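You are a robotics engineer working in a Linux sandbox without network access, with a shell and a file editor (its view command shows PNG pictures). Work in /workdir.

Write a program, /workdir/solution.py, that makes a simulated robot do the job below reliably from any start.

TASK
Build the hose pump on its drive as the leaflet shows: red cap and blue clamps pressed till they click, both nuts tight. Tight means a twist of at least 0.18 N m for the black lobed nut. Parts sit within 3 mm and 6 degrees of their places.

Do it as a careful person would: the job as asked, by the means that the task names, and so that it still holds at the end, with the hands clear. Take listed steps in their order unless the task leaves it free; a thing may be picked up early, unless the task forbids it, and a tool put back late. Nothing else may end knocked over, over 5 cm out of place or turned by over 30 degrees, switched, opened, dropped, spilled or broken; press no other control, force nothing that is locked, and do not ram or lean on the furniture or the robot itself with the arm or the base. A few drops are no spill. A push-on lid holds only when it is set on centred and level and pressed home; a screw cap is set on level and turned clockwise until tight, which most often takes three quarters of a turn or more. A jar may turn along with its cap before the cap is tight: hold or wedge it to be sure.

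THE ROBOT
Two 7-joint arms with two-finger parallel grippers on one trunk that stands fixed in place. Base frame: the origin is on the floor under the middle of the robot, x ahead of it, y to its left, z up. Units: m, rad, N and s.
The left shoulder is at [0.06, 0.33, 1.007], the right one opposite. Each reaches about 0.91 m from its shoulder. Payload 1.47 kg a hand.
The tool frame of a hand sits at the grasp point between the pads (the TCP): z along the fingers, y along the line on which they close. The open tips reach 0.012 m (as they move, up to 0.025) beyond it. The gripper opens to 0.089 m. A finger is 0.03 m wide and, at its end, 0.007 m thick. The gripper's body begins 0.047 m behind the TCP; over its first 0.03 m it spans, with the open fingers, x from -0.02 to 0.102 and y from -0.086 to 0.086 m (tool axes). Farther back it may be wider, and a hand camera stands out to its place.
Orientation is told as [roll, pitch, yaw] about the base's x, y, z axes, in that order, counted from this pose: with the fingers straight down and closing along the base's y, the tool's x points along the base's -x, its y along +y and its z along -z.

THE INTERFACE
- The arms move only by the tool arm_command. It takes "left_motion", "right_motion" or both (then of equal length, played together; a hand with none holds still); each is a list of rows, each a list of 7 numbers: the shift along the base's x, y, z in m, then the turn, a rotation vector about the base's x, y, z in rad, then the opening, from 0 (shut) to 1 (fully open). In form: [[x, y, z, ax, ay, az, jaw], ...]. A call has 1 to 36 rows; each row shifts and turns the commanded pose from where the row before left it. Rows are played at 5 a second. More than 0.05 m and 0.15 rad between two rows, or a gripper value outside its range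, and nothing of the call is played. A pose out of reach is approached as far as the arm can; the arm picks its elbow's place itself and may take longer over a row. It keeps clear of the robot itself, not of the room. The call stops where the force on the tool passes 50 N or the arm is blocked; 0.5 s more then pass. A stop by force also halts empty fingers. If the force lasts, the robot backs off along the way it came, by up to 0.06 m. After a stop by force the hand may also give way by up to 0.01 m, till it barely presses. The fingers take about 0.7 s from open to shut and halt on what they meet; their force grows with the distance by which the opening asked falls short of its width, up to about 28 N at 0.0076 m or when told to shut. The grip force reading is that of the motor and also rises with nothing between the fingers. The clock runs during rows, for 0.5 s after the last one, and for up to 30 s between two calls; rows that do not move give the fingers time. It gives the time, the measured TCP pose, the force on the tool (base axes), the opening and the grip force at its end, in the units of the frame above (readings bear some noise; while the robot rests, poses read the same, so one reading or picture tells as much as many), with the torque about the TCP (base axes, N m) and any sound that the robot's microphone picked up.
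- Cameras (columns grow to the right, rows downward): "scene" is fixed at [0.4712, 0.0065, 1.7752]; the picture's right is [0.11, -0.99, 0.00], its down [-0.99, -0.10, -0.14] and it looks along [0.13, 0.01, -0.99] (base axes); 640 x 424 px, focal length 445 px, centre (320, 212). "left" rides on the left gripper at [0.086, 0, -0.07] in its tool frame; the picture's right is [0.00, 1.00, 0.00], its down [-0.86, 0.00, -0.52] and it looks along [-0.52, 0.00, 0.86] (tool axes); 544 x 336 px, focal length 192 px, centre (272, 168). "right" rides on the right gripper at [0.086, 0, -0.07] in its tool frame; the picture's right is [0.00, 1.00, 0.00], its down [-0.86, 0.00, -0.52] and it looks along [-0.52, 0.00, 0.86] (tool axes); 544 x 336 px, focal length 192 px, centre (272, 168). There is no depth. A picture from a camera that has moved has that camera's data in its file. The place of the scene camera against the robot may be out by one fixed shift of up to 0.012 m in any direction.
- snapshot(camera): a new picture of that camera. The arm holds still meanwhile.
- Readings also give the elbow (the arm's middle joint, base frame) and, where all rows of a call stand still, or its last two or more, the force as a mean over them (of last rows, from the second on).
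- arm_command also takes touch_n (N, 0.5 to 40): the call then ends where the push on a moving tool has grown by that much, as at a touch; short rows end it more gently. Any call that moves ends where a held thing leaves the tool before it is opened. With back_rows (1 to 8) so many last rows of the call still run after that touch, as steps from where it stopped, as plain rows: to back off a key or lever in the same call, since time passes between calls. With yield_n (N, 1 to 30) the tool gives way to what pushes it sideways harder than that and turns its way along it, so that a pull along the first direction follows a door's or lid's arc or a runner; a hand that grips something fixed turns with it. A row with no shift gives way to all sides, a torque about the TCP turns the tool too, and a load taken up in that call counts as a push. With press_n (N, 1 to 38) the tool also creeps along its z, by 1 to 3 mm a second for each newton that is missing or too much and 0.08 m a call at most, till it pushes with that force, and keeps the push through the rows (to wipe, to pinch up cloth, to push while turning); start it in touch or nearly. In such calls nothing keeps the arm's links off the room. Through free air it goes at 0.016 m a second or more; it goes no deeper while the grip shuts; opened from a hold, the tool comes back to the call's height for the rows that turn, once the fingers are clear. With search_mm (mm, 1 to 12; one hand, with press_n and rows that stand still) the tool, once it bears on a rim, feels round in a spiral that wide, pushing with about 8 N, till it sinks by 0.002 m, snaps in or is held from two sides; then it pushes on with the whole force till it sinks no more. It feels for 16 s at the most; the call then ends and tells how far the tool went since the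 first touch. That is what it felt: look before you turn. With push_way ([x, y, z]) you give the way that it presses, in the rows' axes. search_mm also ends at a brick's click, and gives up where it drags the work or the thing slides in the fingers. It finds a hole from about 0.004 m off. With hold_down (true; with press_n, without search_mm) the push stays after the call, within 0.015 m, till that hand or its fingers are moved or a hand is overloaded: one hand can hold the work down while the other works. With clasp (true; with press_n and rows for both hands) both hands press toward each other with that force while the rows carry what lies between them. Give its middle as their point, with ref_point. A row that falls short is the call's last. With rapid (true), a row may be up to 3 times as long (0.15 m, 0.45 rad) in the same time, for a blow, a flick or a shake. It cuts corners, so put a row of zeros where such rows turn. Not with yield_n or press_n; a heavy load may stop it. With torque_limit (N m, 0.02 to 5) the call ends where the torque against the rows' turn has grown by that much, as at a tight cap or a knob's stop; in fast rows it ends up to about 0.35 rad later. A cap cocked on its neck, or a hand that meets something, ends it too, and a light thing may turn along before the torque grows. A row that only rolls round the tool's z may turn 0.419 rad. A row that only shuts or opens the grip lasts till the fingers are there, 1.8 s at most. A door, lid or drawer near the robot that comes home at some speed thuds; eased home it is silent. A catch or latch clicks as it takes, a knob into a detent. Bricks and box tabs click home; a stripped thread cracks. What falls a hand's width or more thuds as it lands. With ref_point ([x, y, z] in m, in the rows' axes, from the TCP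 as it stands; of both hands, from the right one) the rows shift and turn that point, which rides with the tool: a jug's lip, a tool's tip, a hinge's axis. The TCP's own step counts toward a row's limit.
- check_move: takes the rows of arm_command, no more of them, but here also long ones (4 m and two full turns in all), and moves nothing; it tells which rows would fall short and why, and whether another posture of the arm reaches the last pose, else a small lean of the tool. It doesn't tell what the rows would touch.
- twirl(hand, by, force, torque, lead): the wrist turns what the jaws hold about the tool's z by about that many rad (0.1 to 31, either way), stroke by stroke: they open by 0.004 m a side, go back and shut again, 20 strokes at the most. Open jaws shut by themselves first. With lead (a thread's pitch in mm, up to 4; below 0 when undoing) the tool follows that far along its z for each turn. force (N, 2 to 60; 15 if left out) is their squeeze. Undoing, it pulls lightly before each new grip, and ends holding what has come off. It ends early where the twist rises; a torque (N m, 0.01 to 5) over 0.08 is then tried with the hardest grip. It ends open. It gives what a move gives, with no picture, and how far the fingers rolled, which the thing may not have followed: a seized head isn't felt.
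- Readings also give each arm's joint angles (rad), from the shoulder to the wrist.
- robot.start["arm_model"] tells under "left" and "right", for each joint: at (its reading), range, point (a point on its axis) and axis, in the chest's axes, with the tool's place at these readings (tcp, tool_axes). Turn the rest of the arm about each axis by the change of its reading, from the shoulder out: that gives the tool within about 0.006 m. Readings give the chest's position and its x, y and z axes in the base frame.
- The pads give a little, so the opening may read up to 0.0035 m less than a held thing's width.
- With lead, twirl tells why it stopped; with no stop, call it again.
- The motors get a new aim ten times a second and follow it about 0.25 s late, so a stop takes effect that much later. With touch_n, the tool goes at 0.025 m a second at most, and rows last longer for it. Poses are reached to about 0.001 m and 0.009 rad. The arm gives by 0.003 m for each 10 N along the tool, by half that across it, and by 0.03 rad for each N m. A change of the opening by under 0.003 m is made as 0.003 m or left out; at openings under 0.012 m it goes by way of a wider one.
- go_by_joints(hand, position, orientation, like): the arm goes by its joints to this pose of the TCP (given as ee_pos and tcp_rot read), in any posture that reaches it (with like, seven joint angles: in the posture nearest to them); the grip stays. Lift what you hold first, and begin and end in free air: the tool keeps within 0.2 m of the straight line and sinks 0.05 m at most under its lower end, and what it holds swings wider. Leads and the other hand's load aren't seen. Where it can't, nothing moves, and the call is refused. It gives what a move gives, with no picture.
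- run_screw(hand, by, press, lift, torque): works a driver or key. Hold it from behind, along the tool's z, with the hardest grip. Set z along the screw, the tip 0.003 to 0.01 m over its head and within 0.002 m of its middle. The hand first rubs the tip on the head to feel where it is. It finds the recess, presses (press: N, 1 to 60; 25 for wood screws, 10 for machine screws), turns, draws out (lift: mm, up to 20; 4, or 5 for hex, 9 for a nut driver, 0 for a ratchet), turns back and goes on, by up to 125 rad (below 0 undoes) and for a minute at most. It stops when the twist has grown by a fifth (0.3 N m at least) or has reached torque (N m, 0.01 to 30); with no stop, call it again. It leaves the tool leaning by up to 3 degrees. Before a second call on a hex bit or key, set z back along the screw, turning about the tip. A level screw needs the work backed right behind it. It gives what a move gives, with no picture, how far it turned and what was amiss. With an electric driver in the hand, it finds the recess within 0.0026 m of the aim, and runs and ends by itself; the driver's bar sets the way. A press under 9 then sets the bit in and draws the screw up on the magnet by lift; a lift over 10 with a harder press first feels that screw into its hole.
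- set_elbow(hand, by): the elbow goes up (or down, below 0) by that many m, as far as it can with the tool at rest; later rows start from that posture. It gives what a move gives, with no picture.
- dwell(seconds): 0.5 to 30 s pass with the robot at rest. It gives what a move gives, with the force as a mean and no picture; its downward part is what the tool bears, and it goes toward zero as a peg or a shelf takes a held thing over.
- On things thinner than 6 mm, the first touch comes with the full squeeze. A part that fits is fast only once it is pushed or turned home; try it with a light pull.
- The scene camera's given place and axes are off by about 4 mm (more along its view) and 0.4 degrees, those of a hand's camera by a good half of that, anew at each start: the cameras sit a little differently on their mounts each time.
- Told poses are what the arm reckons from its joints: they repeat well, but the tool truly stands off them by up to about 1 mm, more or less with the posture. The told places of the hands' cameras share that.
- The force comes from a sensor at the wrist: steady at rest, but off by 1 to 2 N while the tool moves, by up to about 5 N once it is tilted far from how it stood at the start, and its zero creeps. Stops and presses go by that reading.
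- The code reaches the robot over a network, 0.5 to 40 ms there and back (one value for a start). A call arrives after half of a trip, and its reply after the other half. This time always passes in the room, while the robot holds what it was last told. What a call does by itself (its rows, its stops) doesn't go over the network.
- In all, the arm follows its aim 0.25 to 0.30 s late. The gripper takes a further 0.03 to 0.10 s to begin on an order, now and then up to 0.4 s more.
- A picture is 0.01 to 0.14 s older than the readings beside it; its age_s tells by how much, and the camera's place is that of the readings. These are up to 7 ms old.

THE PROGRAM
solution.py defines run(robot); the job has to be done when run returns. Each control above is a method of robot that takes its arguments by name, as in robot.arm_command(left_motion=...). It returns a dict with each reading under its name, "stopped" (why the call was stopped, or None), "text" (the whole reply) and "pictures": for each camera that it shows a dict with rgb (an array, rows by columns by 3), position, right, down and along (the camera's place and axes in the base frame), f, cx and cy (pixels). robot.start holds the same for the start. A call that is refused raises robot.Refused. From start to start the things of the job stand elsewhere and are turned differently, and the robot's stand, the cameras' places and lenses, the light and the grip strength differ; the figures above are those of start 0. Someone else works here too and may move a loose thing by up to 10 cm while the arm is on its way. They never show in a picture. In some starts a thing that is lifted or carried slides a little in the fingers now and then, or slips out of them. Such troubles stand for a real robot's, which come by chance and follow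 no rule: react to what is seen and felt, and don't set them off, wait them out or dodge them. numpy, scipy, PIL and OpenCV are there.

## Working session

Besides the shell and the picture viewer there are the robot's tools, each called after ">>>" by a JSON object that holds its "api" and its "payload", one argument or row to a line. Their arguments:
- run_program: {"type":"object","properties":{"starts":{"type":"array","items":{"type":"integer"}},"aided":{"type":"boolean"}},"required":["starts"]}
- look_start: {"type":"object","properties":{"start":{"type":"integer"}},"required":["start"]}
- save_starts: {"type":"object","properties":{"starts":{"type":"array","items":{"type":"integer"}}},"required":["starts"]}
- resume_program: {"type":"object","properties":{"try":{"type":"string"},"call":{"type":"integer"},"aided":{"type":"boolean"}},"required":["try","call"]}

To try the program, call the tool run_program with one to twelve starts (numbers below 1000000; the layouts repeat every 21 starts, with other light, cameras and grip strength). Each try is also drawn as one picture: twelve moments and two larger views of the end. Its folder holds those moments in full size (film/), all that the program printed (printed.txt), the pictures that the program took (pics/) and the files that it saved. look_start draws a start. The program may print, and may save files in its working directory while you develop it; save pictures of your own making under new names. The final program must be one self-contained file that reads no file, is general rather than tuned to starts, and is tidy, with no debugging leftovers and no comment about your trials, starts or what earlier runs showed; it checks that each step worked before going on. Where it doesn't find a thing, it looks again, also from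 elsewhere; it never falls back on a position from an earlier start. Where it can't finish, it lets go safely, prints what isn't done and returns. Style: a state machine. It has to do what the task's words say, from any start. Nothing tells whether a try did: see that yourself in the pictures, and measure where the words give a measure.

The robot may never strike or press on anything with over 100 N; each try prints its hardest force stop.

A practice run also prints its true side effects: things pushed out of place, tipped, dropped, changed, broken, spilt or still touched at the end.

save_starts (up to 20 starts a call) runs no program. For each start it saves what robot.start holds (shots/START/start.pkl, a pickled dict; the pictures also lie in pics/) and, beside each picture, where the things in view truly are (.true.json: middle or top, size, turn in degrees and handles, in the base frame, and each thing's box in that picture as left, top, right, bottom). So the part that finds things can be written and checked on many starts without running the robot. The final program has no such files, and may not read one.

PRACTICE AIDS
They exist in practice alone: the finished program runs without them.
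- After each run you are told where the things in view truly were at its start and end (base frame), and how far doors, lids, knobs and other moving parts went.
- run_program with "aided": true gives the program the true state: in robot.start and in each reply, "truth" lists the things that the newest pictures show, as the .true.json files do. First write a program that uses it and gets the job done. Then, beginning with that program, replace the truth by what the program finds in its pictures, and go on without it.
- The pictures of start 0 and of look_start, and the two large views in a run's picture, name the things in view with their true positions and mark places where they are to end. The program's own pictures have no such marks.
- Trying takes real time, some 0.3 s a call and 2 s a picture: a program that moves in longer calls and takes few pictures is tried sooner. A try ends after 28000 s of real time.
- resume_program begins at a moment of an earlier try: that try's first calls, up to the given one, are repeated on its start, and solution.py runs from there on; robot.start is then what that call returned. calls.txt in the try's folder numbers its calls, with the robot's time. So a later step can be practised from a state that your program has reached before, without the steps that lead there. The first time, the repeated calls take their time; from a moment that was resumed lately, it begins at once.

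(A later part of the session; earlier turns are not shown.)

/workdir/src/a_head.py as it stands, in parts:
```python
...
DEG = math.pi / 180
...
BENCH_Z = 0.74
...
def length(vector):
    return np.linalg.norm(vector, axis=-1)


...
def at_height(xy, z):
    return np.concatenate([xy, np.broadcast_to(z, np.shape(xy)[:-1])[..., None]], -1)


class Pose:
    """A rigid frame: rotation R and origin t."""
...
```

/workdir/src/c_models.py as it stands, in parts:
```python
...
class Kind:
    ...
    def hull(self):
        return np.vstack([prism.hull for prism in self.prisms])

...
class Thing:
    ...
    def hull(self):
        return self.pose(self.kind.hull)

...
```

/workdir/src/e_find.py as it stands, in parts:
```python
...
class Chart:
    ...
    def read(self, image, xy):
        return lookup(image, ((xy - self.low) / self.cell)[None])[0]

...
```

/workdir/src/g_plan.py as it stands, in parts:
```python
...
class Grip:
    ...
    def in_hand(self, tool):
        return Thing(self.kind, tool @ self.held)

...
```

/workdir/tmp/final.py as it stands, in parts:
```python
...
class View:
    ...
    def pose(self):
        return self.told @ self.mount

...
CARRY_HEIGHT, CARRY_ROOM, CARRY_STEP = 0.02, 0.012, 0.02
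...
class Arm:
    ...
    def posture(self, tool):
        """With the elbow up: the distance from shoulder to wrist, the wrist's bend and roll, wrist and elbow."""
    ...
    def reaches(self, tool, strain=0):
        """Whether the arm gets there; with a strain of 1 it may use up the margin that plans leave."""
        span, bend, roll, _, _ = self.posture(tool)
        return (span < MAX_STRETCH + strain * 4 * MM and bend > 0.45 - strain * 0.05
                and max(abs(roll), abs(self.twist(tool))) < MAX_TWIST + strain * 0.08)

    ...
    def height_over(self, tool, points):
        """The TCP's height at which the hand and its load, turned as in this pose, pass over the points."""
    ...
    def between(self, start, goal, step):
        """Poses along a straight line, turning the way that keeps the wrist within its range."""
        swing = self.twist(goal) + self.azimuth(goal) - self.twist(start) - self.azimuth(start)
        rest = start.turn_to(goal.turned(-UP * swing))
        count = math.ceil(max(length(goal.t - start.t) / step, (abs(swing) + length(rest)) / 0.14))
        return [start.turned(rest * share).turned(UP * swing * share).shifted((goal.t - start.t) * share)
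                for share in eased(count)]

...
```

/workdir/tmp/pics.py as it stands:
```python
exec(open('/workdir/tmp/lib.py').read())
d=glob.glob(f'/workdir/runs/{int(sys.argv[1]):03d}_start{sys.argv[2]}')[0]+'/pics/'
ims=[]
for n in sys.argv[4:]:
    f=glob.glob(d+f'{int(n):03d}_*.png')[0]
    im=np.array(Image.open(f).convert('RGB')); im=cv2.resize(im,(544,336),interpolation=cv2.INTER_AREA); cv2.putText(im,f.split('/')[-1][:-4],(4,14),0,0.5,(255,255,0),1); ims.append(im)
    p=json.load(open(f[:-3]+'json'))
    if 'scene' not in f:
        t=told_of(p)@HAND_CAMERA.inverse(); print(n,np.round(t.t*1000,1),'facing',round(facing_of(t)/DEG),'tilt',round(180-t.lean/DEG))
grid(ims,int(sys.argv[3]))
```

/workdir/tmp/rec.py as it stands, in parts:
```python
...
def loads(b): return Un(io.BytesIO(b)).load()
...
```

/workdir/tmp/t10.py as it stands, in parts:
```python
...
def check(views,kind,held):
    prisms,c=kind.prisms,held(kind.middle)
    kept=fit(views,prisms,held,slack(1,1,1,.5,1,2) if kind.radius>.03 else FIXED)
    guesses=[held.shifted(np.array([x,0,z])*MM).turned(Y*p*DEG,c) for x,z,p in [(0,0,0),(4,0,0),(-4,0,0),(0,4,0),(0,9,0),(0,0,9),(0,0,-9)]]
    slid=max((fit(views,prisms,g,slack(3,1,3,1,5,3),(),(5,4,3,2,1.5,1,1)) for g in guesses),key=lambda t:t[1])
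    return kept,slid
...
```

```bash
cd /workdir; cat > tmp/t41.py <<'E'
exec(open('/workdir/tmp/rec.py').read())
class Stop(Exception): pass
def carry_probe(self,goal,points):
    line = [self.pose] + self.between(self.pose, goal, CARRY_STEP)
    needs, rows = np.array([self.height_over(pose, points) for pose in line]), np.arange(len(line))
    needs[[0, -1]] = np.maximum(needs[[0, -1]], (self.pose.t[2], goal.t[2]))
    heights = (needs - CARRY_STEP * np.maximum(np.abs(rows[:, None] - rows) - 1, 0)).max(1)
    line = [Pose(pose.R, at_height(pose.t[:2], z)) for pose, z in zip(line, heights)]
    bad=[i for i,p in enumerate(line) if not self.reaches(p,strain=1)]
    low=np.array([self.load.in_hand(p).hull[:,2].min()-BENCH_Z for p in line])*1000
    P=np.array([self.posture(p)[:3] for p in line])
    OUT.append((bool(bad),f"{TAG} {self.load.kind.name} {self.name} tilt {self.load.tilt/DEG:.0f} len {length(goal.t-self.pose.t)*1000:.0f} rows {len(line)} low max {low.max():.0f} high rows {(low>50).sum()} bad {bad[:1]}..{bad[-1:]} span {P[:,0].max():.3f} bend {P[:,1].min():.2f} roll {abs(P[:,2]).max():.2f}",TAG.split()[1],(low>50).sum(),len(line)))
    raise Stop
Arm.carry=carry_probe; OUT=[]
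for d in sorted(glob.glob('/workdir/runs/03[48]_*')):
    for n,name,b in pickle.load(open(d+'/check.pkl','rb')):
        if name in ('set_down','align'):
            job=loads(b); TAG=d[-3:]+' '+name
            try: getattr(job,name)()
            except Stop: pass
for o in OUT:
    if o[0] or (o[2]=='set_down' and o[3]>0): print('HIGH' if o[0] else '    ',o[1])
for s in ('set_down','align'): print(s,sum(o[2]==s for o in OUT),'rows',sum(o[4] for o in OUT if o[2]==s),'high rows',sum(o[3] for o in OUT if o[2]==s))
E
python tmp/t41.py
```

```text
HIGH 202 set_down roller left tilt 30 len 68 rows 18 low max 61 high rows 4 bad [9]..[13] span 0.605 bend 0.32 roll 1.62
HIGH 202 set_down clamp left tilt 52 len 53 rows 36 low max 22 high rows 0 bad [8]..[8] span 0.622 bend 0.39 roll 1.86
     203 set_down cover right tilt 38 len 184 rows 13 low max 77 high rows 3 bad []..[] span 0.615 bend 0.46 roll 0.79
     213 set_down rotor left tilt 30 len 351 rows 21 low max 66 high rows 10 bad []..[] span 0.600 bend 0.61 roll 1.29
HIGH 213 set_down clamp right tilt 52 len 40 rows 31 low max 22 high rows 0 bad [3]..[8] span 0.640 bend 0.23 roll 1.98
HIGH 213 set_down clamp right tilt 52 len 62 rows 28 low max 22 high rows 0 bad [4]..[8] span 0.617 bend 0.24 roll 2.10
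     214 set_down roller left tilt 20 len 277 rows 17 low max 65 high rows 7 bad []..[] span 0.621 bend 0.64 roll 1.44
HIGH 214 set_down clamp left tilt 52 len 104 rows 30 low max 22 high rows 0 bad [6]..[8] span 0.591 bend 0.36 roll 1.92
     214 set_down cover right tilt 20 len 230 rows 15 low max 66 high rows 6 bad []..[] span 0.600 bend 0.62 roll 0.69
     216 set_down track left tilt 30 len 100 rows 11 low max 54 high rows 3 bad []..[] span 0.611 bend 0.55 roll 1.14
     218 set_down roller left tilt 0 len 206 rows 14 low max 146 high rows 11 bad []..[] span 0.560 bend 0.88 roll 1.21
HIGH 218 set_down roller right tilt 38 len 72 rows 14 low max 88 high rows 5 bad [4]..[10] span 0.572 bend 0.16 roll 1.43
     218 set_down clamp left tilt 20 len 321 rows 20 low max 70 high rows 6 bad []..[] span 0.615 bend 0.54 roll 1.35
     219 set_down roller left tilt 30 len 191 rows 13 low max 59 high rows 4 bad []..[] span 0.593 bend 0.57 roll 1.55
     219 set_down cover right tilt 0 len 288 rows 18 low max 70 high rows 4 bad []..[] span 0.602 bend 1.15 roll 0.04
     220 set_down plate left tilt 0 len 427 rows 25 low max 145 high rows 10 bad []..[] span 0.575 bend 1.02 roll 0.48
     220 set_down plate left tilt 0 len 426 rows 25 low max 146 high rows 10 bad []..[] span 0.570 bend 1.02 roll 0.49
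     220 set_down plate left tilt 0 len 416 rows 24 low max 144 high rows 9 bad []..[] span 0.577 bend 1.03 roll 0.43
     220 set_down plate left tilt 0 len 417 rows 24 low max 145 high rows 10 bad []..[] span 0.583 bend 1.03 roll 0.51
     220 set_down plate left tilt 0 len 417 rows 24 low max 144 high rows 9 bad []..[] span 0.575 bend 1.04 roll 0.42
     220 set_down plate left tilt 0 len 417 rows 24 low max 145 high rows 10 bad []..[] span 0.585 bend 1.03 roll 0.52
     220 set_down plate left tilt 0 len 417 rows 24 low max 146 high rows 10 bad []..[] span 0.571 bend 1.02 roll 0.55
     220 set_down plate left tilt 0 len 417 rows 24 low max 145 high rows 9 bad []..[] span 0.574 bend 1.02 roll 0.39
HIGH 222 set_down clamp left tilt 52 len 26 rows 37 low max 22 high rows 0 bad [8]..[11] span 0.556 bend 0.34 roll 2.08
HIGH 222 set_down clamp right tilt 52 len 36 rows 26 low max 22 high rows 0 bad [3]..[9] span 0.597 bend 0.19 roll 2.30
HIGH 235 set_down nut right tilt 52 len 517 rows 29 low max 136 high rows 18 bad [2]..[16] span 0.632 bend 0.04 roll 1.53
HIGH 235 set_down clamp left tilt 52 len 108 rows 30 low max 22 high rows 0 bad [6]..[8] span 0.590 bend 0.36 roll 1.93
     235 set_down cover right tilt 20 len 230 rows 15 low max 67 high rows 6 bad []..[] span 0.601 bend 0.62 roll 0.67
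HIGH 238 set_down roller right tilt 30 len 216 rows 14 low max 36 high rows 0 bad [8]..[8] span 0.619 bend 0.39 roll 1.23
     239 set_down roller right tilt 60 len 70 rows 7 low max 94 high rows 4 bad []..[] span 0.611 bend 1.17 roll 2.00
     239 set_down clamp left tilt 20 len 319 rows 19 low max 72 high rows 5 bad []..[] span 0.613 bend 0.54 roll 1.34
set_down 116 rows 2058 high rows 173
align 207 rows 3753 high rows 2373
```

```bash
cd /workdir; python tmp/pics.py 36 235 3 157 161 163 165 168 170 174 180 196 209 213 252; cut -c1-60 runs/036_start235/calls.txt | sed -n '128,190p' | paste - - - - -; grep -B6 -h 'out of reach' runs/03[348]*/log.txt | cut -c1-170 | head -40
```

```text
157 [559.9 299.  819.8] facing 0 tilt 0
161 [560.7 299.2 770.1] facing -2 tilt 0
163 [663.9 136.5 889.8] facing -55 tilt 0
165 [664.5 135.8 890.3] facing 35 tilt 0
168 [663.6 136.8 868.6] facing 35 tilt 0
170 [664.4 136.4 867.8] facing 35 tilt 0
174 [664.3 136.1 834.5] facing 35 tilt 0
180 [560.  299.2 790. ] facing 0 tilt 0
196 [559.6 300.7 820.2] facing 1 tilt 1
209 [663.9 137.1 867.3] facing 35 tilt 0
213 [663.8 136.2 834.8] facing 34 tilt 0
252 [663.6 136.1 832. ] facing 35 tilt 0
128 259.9 s snapshot	129 261.9 s arm_command	130 261.9 s snapshot	131 263.3 s arm_command	132 265.8 s arm_command
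133 267.2 s arm_command	134 267.2 s snapshot	135 272.1 s arm_command	136 272.1 s snapshot	137 274.1 s arm_command
138 274.1 s snapshot	139 276.0 s arm_command	140 276.0 s snapshot	141 277.5 s arm_command	142 277.6 s snapshot
143 279.1 s arm_command	144 284.2 s arm_command	145 285.4 s arm_command	146 285.4 s snapshot	147 286.7 s arm_command
148 290.1 s arm_command	149 291.7 s arm_command	150 296.1 s arm_command	151 296.2 s snapshot	152 297.4 s arm_command
153 300.9 s arm_command	154 302.1 s arm_command	155 303.8 s arm_command	156 309.0 s arm_command	157 309.0 s snapshot
158 317.7 s arm_command	159 317.7 s snapshot	160 319.7 s arm_command	161 319.7 s snapshot	162 327.7 s arm_command
163 327.7 s snapshot	164 329.7 s arm_command	165 329.7 s snapshot	166 331.6 s arm_command	167 334.2 s arm_command
168 335.6 s arm_command	169 335.6 s snapshot	170 340.5 s arm_command	171 340.5 s snapshot	172 342.4 s arm_command
173 342.5 s snapshot	174 344.3 s arm_command	175 344.4 s snapshot	176 345.9 s arm_command	177 345.9 s snapshot
178 347.5 s arm_command	179 352.6 s arm_command	180 353.8 s arm_command	181 353.8 s snapshot	182 355.1 s arm_command
183 358.4 s arm_command	184 360.0 s arm_command	185 364.5 s arm_command	186 364.5 s snapshot	187 365.7 s arm_command
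188 369.1 s arm_command	189 370.3 s arm_command	190 372.1 s arm_command		
   [541] 1231s l go_by_joints  p=[ 197.2  705.5 1006.9] F=[0.3 0.3 0.4] Tz=0.01 w=35.5 
#191 call 542 t=1231 measure_drive 
#192 call 546 t=1243 take_stock 
      observe new roller(569.0 516.3 749.4 y-95.8)0.56 missing []
#193 call 546 t=1243 search 
#195 call 546 t=1243 approach roller (569.0 516.3 749.4 y-95.8) left tilt 60 twist -27 -> (560.0 540.0 742.2 y-60.0)
   [548] 1255s l set_elbow {'hand': 'left', 'by': 0.07087497451633351} p=[540.6 518.6 916. ] F=[1.1 1.1 0. ] Tz=-0.18 w=36.0 left hand out of reach, approached as far as 
--
   [376] 729s l 11 {'touch_n': 3} p=[646.8 135.5 883.6] F=[-0.1  0.1  0.6] Tz=0.01 w=0.0 TOUCH 8
   [377] 731s l 8 {'press_n': 10, 'yield_n': 4} p=[646.9 135.7 883.3] F=[-2.4  0.7 10. ] Tz=0.01 w=0.0 
   [378] 733s l 8 {'press_n': 18, 'yield_n': 4} p=[646.8 135.7 883.1] F=[-3.3  1.3 17.8] Tz=0.00 w=0.0 
   [379] 735s l 8 {'press_n': 25, 'yield_n': 4} p=[646.5 136.  882. ] F=[-3.1  0.  24.1] Tz=0.01 w=0.0 heard: snap
#112 call 379 t=735 leave 
#114 call 380 t=739 approach clamp (589.4 581.5 739.8 y30.2) left tilt 52 twist -87 -> (600.0 574.0 758.5 y-180.0)
Setback: the left arm was stopped: out of reach.
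```

View /workdir/tmp/v.png

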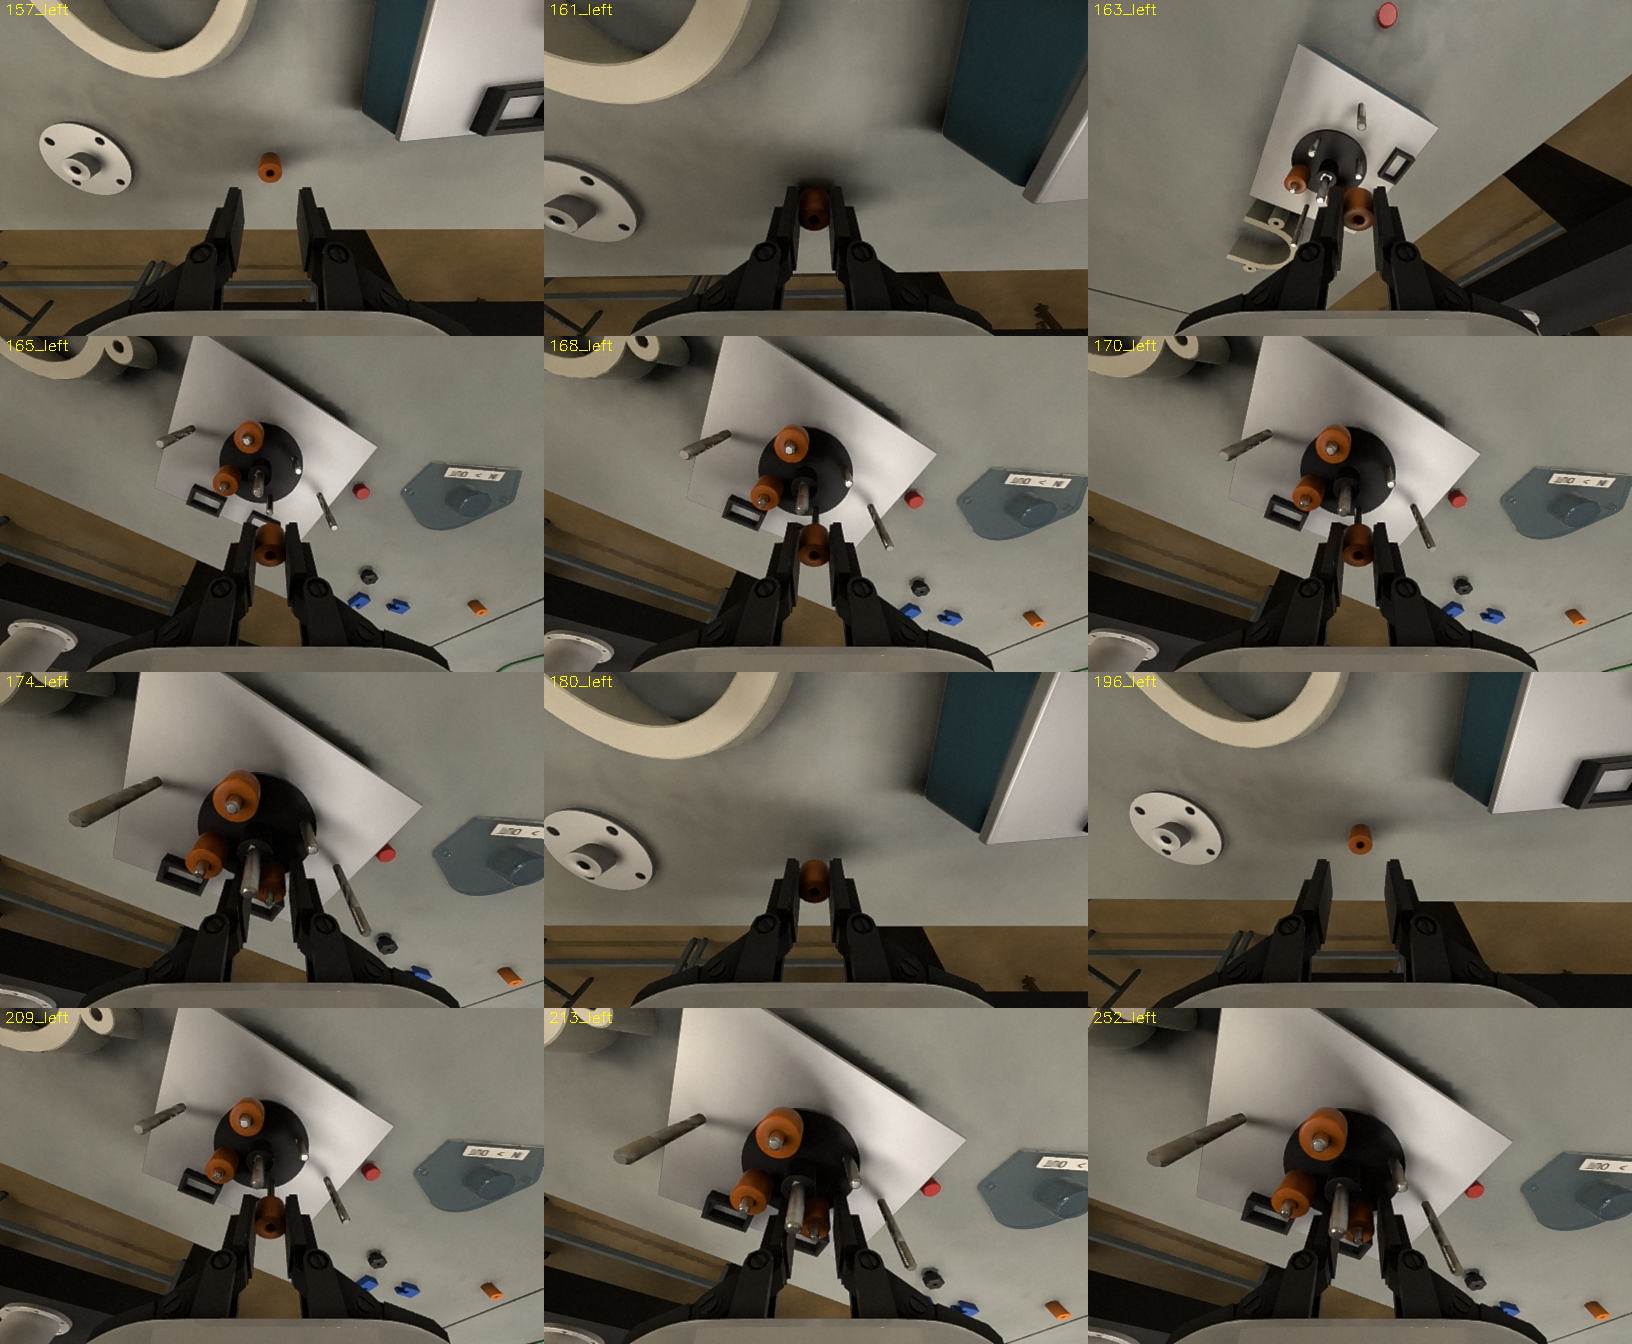

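```bash
cd /workdir; wc -l src/*.py; cat src/a_head.py src/f_arm.py
```

```text
   92 src/a_head.py
  105 src/b_shapes.py
  144 src/c_models.py
  165 src/d_fit.py
  140 src/e_find.py
  299 src/f_arm.py
  364 src/g_plan.py
  451 src/h_job.py
 1760 total
"""Builds the hose pump on its drive, in the leaflet's order.

The parts are found by fitting their shapes to the cameras' pictures. The left arm builds them in; what it cannot
take as it lies is first moved or stood up on the bench. Job, at the end of the file, is the state machine.
"""
import math
from collections import Counter
from contextlib import contextmanager, suppress
from functools import cached_property, lru_cache
from itertools import chain, islice, product

import cv2
import numpy as np
from scipy.spatial import cKDTree
from scipy.spatial.transform import Rotation

MM = 1e-3
DEG = math.pi / 180
QUARTER, HALF, FULL = math.pi / 2, math.pi, 2 * math.pi
BENCH_Z = 0.74
X, Y, UP = np.eye(3)


# ---------------------------------------------------------------- poses

def wrap(angle, period=FULL):
    return (angle + period / 2) % period - period / 2


def turn(vector):
    return Rotation.from_rotvec(vector).as_matrix()


def length(vector):
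    return np.linalg.norm(vector, axis=-1)


def unit(vector):
    return vector / (length(vector)[..., None] + 1e-12)


def bearing(vector):
    return math.atan2(vector[1], vector[0])


def heading(angle):
    return np.array([math.cos(angle), math.sin(angle), 0.0])


def at_height(xy, z):
    return np.concatenate([xy, np.broadcast_to(z, np.shape(xy)[:-1])[..., None]], -1)


class Pose:
    """A rigid frame: rotation R and origin t."""

    def __init__(self, R=np.eye(3), t=(0, 0, 0)):
        self.R = np.array(R, float)
        self.t = np.array(t, float)

    @staticmethod
    def level(x, y, z, yaw=0.0):
        return Pose(turn(UP * yaw), (x, y, z))

    def __matmul__(self, other):
        return Pose(self.R @ other.R, self.R @ other.t + self.t)

    def __call__(self, points):
        return np.asarray(points) @ self.R.T + self.t

    def inverse(self):
        return Pose(self.R.T, -self.R.T @ self.t)

    def shifted(self, shift):
        return Pose(self.R, self.t + shift)

    def turned(self, vector, about=None):
        rotation, about = turn(vector), self.t if about is None else about
        return Pose(rotation @ self.R, about + rotation @ (self.t - about))

    def turn_to(self, other):
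        return Rotation.from_matrix(other.R @ self.R.T).as_rotvec()

    @property
    def yaw(self):
        return bearing(self.R[:, 0])

    @property
    def lean(self):
        return math.acos(np.clip(self.R[2, 2], -1, 1))


# ---------------------------------------------------------------- the arms

class Setback(Exception):
    """Something did not go as planned."""


JAW = 0.089
TRAVEL_Z = 0.885
CARRY_HEIGHT, CARRY_ROOM, CARRY_STEP = 0.02, 0.012, 0.02
UPPER_ARM, FOREARM, WRIST_OFFSET, HAND_LENGTH = 0.2977, 0.3512, 0.076, 0.2468
FOREARM_RADIUS = 0.11
GENTLE = 4 * MM
PRESSES = [10, 18, 25, 31, 36, 38, 38]
MAX_STRETCH = 0.641
MAX_TWIST = 2.7
PARK_AZIMUTH = 70 * DEG
PARK_JOINTS = [-PARK_AZIMUTH, -0.26, 0, 2.19, 0, 1.21, 0]
HAND_CAMERA = Pose(Rotation.from_matrix(np.array([[0, 1, 0], [-0.856, 0, -0.517], [-0.517, 0, 0.856]]).T).as_matrix(),
                   (0.086, 0, -0.07))


def tip_reach(opening):
    """How far the fingertips stand out beyond the TCP; they swing on links."""
    return (math.sqrt(55 ** 2 - (opening / MM / 2 - 9) ** 2) - 30) * MM


@lru_cache(maxsize=None)
def hand_blocks(opening_mm):
    """The hand as blocks (x, y and z ranges in the tool frame): fingers, linkage, palm, body, plug, camera."""
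    gap, tip = opening_mm / 2, tip_reach(opening_mm * MM) / MM
    one_side = [((-15.5, 15.5), (gap, gap + 7), (tip - 42, tip)),
                ((-9, 9), (gap + 7, gap + 13), (tip - 42, tip - 14)),
                ((-19, 19), (gap, gap + 19), (-47, tip - 40)),
                ((-12, 12), (gap + 19, 0.8 * gap + 54), (-77, tip - 52))]
    blocks = [block for x, y, z in one_side for block in ((x, y, z), (x, (-y[1], -y[0]), z))]
    return np.array(blocks + [((-22, 22), (-53, 53), (-77, -45)), ((-38, 38), (-58, 58), (-290, -77)),
                              ((-64, -38), (-20, 20), (-130, -88)), ((22, 103), (-22, 22), (-105, -47))])


@lru_cache(maxsize=None)
def hand_screens(opening_mm):
    """The parts of the hand that its own camera sees."""
    return [Prism(box(x[1] - x[0] + 2, y[1] - y[0] + 2, x.mean(), y.mean()), z[0], z[1])
            for x, y, z in hand_blocks(opening_mm)[:-3]]


def tool_pose(position, facing, tilt=0.0):
    """The fingers down with the camera toward a bearing, then tilted so that the camera rises."""
    x = math.cos(tilt) * heading(facing) + math.sin(tilt) * UP
    y = heading(facing - QUARTER)
    return Pose(np.array([x, y, np.cross(x, y)]).T, position)


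def facing_of(tool):
    return bearing(tool.R[:, 1]) + QUARTER


def spun(tool, angle):
    return tool.turned(tool.R[:, 2] * angle)


def eased(count):
    """Shares of a move done after each row; the fastest row covers no more than one part in count."""
    speeds = np.array([0.3, 0.7, *[1.0] * max(count - 2, 0), 0.7, 0.3] if count > 1 else [0.6, 0.4])
    return np.cumsum(speeds) / speeds.sum()


class Arm:
    def __init__(self, robot, name):
        self.robot, self.name = robot, name
        self.side = 1 if name == "left" else -1
        self.shoulder = np.add(robot.start["chest position"], robot.start["arm_model"][name]["point"][0])
        self.mount, self.calibrated = Pose(), False
        self.opening, self.load, self.parked = JAW, None, False
        self.clicked = self.popped = False
        self.note(robot.start)

    # what the arm can reach

    def azimuth(self, tool):
        return bearing(tool.t - self.shoulder)

    def twist(self, tool):
        return wrap(facing_of(tool) - self.azimuth(tool))

    def posture(self, tool):
        """With the elbow up: the distance from shoulder to wrist, the wrist's bend and roll, wrist and elbow."""
        axis = tool.R[:, 2]
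        flange, elbow = tool.t - HAND_LENGTH * axis, self.shoulder
        for _ in range(2):
            side = unit(elbow - flange - axis * (axis @ (elbow - flange)))
            wrist = flange + WRIST_OFFSET * side
            span = length(wrist - self.shoulder)
            way = (wrist - self.shoulder) / span
            along = min((span ** 2 + UPPER_ARM ** 2 - FOREARM ** 2) / (2 * span), UPPER_ARM)
            elbow = self.shoulder + along * way + math.sqrt(UPPER_ARM ** 2 - along ** 2) * unit(UP - way * way[2])
        bend = math.atan2((elbow - wrist) @ side, (wrist - elbow) @ axis)
        return span, bend, math.atan2(side @ tool.R[:, 1], -side @ tool.R[:, 0]), wrist, elbow

    def reaches(self, tool, strain=0):
        """Whether the arm gets there; with a strain of 1 it may use up the margin that plans leave."""
        span, bend, roll, _, _ = self.posture(tool)
        return (span < MAX_STRETCH + strain * 4 * MM and bend > 0.45 - strain * 0.05
                and max(abs(roll), abs(self.twist(tool))) < MAX_TWIST + strain * 0.08)

    def pulled_in(self, tool):
        for _ in range(4):
            tool = tool.shifted(-heading(self.azimuth(tool)) * max(0, self.posture(tool)[0] - MAX_STRETCH + 2 * MM))
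        return tool

    def room(self, tool, opening, points):
        """The least distance from hand and forearm to these points."""
        if not len(points):
            return math.inf
        blocks = hand_blocks(round(opening / MM)) * MM
        local = tool.inverse()(points)
        local = local[(np.abs(local[:, :2]) < 0.13).all(1), None]
        gaps = length(np.maximum(np.maximum(blocks[:, :, 0] - local, local - blocks[:, :, 1]), 0))
        _, _, _, wrist, elbow = self.posture(tool)
        forearm = [point for point in np.linspace(wrist, elbow, 6) if point[2] < 0.99]
        return min([gaps.min(initial=0.03)] + [length(points - point).min() - FOREARM_RADIUS for point in forearm])

    @staticmethod
    def spare_height(tool, opening):
        """How much lower the hand could be without coming too near the bench; the fingertips may come nearest."""
        blocks = hand_blocks(round(opening / MM)) * MM
        lowest = tool.t[2] + (blocks * tool.R[2, :, None]).min(2).sum(1) - BENCH_Z
        return min(lowest[:2].min() - 0.5 * MM, lowest[2:].min() - 6 * MM)

    def height_over(self, tool, points):
        """The TCP's height at which the hand and its load, turned as in this pose, pass over the points."""
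        load = self.load.held(self.load.kind.hull)
        blocks = np.vstack([hand_blocks(round(self.width / MM)) * MM, [np.stack([load.min(0), load.max(0)], 1)]])
        local, up = tool.inverse()(points)[:, None], np.where(np.abs(tool.R[2]) < 1e-9, 1e-9, tool.R[2])
        a, b = (local - blocks[:, :, 0] + CARRY_ROOM) / up, (local - blocks[:, :, 1] - CARRY_ROOM) / up
        enter, leave = np.minimum(a, b).max(2), np.maximum(a, b).min(2)
        return tool.t[2] + leave[enter < leave].max(initial=BENCH_Z + CARRY_HEIGHT - tool(load)[:, 2].min())

    # moving

    def note(self, reply):
        """Keeps the readings of a reply."""
        def read(name):
            return reply[f"{self.name}_{name}"]
        self.pose = Pose(Rotation.from_euler("xyz", read("tcp_rot")).as_matrix() @ np.diag([-1, 1, -1]), read("ee_pos"))
        self.width, self.joints, self.elbow = read("width"), np.array(read("joint angles")), read("elbow")
        self.clicked |= any(sound in str(reply.get("heard")) for sound in ("snap", "click"))
        self.popped |= "pop" in str(reply.get("heard"))
        return reply

    def play(self, rows, **options):
        """Plays rows of shift and turn. Tells whether a stop that was asked for ended them."""
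        self.parked = False
        rows = [[*map(float, row), float(self.opening / JAW)] for row in rows]
        for first in range(0, len(rows), 36):
            reply = self.note(self.robot.arm_command(**{f"{self.name}_motion": rows[first:first + 36]}, **options))
            if self.load and self.width < self.load.width - 5 * MM:
                self.load = None
                raise Setback("the part slipped out of the fingers")
            if reply["stopped"] and options:
                return True
            if reply["stopped"] or "out of reach" in reply["text"]:
                raise Setback(f"the {self.name} arm was stopped: {reply['stopped'] or 'out of reach'}")
        return False

    def between(self, start, goal, step):
        """Poses along a straight line, turning the way that keeps the wrist within its range."""
        swing = self.twist(goal) + self.azimuth(goal) - self.twist(start) - self.azimuth(start)
        rest = start.turn_to(goal.turned(-UP * swing))
        count = math.ceil(max(length(goal.t - start.t) / step, (abs(swing) + length(rest)) / 0.14))
        return [start.turned(rest * share).turned(UP * swing * share).shifted((goal.t - start.t) * share)
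                for share in eased(count)]

    def follow(self, poses):
        self.play([np.append(b.t - a.t, a.turn_to(b)) for a, b in zip(poses, poses[1:])] + [np.zeros(6)])

    def move(self, *goals, step=0.045):
        poses = [self.pose]
        for goal in goals:
            if goal is goals[-1] or length(goal.t - poses[-1].t) > 5 * MM or length(poses[-1].turn_to(goal)) > 0.05:
                poses += self.between(poses[-1], goal, step)
        self.follow(poses)

    def spin(self, angle):
        """Rolls about the tool's own axis."""
        shares = np.diff(eased(math.ceil(abs(angle) / 0.4)), prepend=0)
        self.play([np.append(np.zeros(3), self.pose.R[:, 2] * angle * share) for share in shares] + [np.zeros(6)])

    def lower(self, legs, touch):
        """Goes straight down in legs of (distance, step). Tells whether a touch ended it."""
        rows = []
        for distance, step in legs:
            count = math.ceil(distance / step)
            rows += [np.append(-UP * distance / count, np.zeros(3)) for _ in range(count)]
        return bool(rows) and self.play(rows, touch_n=touch)

    def feel_in(self):
        """Lets a part that bears on a rim feel round for its way in."""
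        self.play([np.zeros(6)] * 5, press_n=12, search_mm=3)

    def held_fast(self):
        """Whether the load stays down under a light pull."""
        before = self.pose.t[2]
        return self.play([np.append(UP * MM, np.zeros(3))] * 6, touch_n=4) and self.pose.t[2] < before + 3 * MM

    def press_home(self, part, R):
        """Presses on a part with the shut fingertips, harder and harder. Tells whether it clicked."""
        over = Pose(R, at_height(part.middle[:2], part.hull[:, 2].max() + 0.036))
        height = max(self.pose.t[2], over.t[2])
        self.move(*(Pose(pose.R, at_height(pose.t[:2], height)) for pose in (self.pose, over)), over, step=GENTLE)
        self.set_jaws(0)
        self.clicked = False
        for force in PRESSES if self.lower([(0.016, 1.5 * MM)], touch=3) else ():
            if not self.clicked:
                self.play([np.zeros(6)] * 8, press_n=force, yield_n=4)
        return self.clicked

    def raise_elbow(self):
        """With the hand tilted, a low elbow would bring the forearm down on things."""
        short = self.posture(self.pose)[-1][2] - self.elbow[2]
        if short > 0.015 and self.pose.lean < HALF - 25 * DEG:
            self.note(self.robot.set_elbow(hand=self.name, by=float(short)))

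    def overhead(self, tool):
        """The same pose at a height where the hand and its load pass over everything."""
        lowest = tool.t[2] - 0.03
        if self.load:
            lowest = min(lowest, self.load.in_hand(tool).hull[:, 2].min())
        return self.pulled_in(tool.shifted(UP * max(0, TRAVEL_Z - lowest)))

    def travel(self, goal):
        """Up, across with the fingers down, and down to the goal."""
        def ways_up(tool):
            raised = self.overhead(tool)
            return [raised, self.overhead(tool_pose(raised.t, facing_of(tool)))]
        way = [*ways_up(self.pose), *ways_up(goal)[::-1]]
        if goal.lean < HALF - 25 * DEG:
            self.move(*way)
            self.raise_elbow()
            way = []
        self.move(*way, goal)

    def carry(self, goal, points):
        """Takes the load to the goal no higher than what stands between asks for, so that it cannot fall far."""
        line = [self.pose] + self.between(self.pose, goal, CARRY_STEP)
        needs, rows = np.array([self.height_over(pose, points) for pose in line]), np.arange(len(line))
        needs[[0, -1]] = np.maximum(needs[[0, -1]], (self.pose.t[2], goal.t[2]))
        heights = (needs - CARRY_STEP * np.maximum(np.abs(rows[:, None] - rows) - 1, 0)).max(1)
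        line = [Pose(pose.R, at_height(pose.t[:2], z)) for pose, z in zip(line, heights)]
        if all(self.reaches(pose, strain=1) for pose in line):
            self.follow([self.pose, *self.between(self.pose, line[0], CARRY_STEP), *line[1:],
                         *self.between(line[-1], goal, CARRY_STEP)])
        else:
            self.travel(goal)

    def twirl(self, by, torque):
        """Screws on what is between the fingers, or undoes it. Tells how far they rolled, and why they stopped."""
        reply = self.note(self.robot.twirl(hand=self.name, by=float(np.clip(by, -31, 31)), force=15, torque=torque,
                                           lead=math.copysign(1.0, by)))
        self.opening = self.width
        return abs(reply["fingers rolled"]), reply["stopped"]

    def set_jaws(self, opening):
        self.opening = min(opening, JAW)
        self.play([np.zeros(6)] * 2)

    def release(self, extra):
        self.load = None
        self.set_jaws(self.width + extra)

    def take_again(self, grip):
        self.load = grip
        self.set_jaws(0)

    def park(self):
        """Goes to the robot's side, out of the cameras' way, and takes the posture with the elbow up."""
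        if self.parked:
            return
        azimuth = self.side * PARK_AZIMUTH
        goal = tool_pose(self.shoulder + 0.4 * heading(azimuth), azimuth)
        if self.pose.t[2] < 0.99:
            self.travel(goal)
        if np.abs(self.joints - PARK_JOINTS).max() > 0.35:
            self.note(self.robot.go_by_joints(hand=self.name, position=goal.t.tolist(),
                                              orientation=[0, 0, wrap(azimuth + HALF)], like=PARK_JOINTS))
        self.parked = True

    def look(self):
        picture = self.robot.snapshot(camera=self.name)["pictures"][self.name]
        screens = [(hand_screens(round(self.width / MM)), self.pose)]
        if self.load:
            screens.append(self.load.in_hand(self.pose).solid)
        return View(picture, self.pose @ HAND_CAMERA, self.mount, screens)

    def own_view(self, view):
        """The same picture in the tool's frame, to see what the fingers hold."""
        return View(view.picture, HAND_CAMERA, self.mount, [(view.screens[0][0], Pose())])
```

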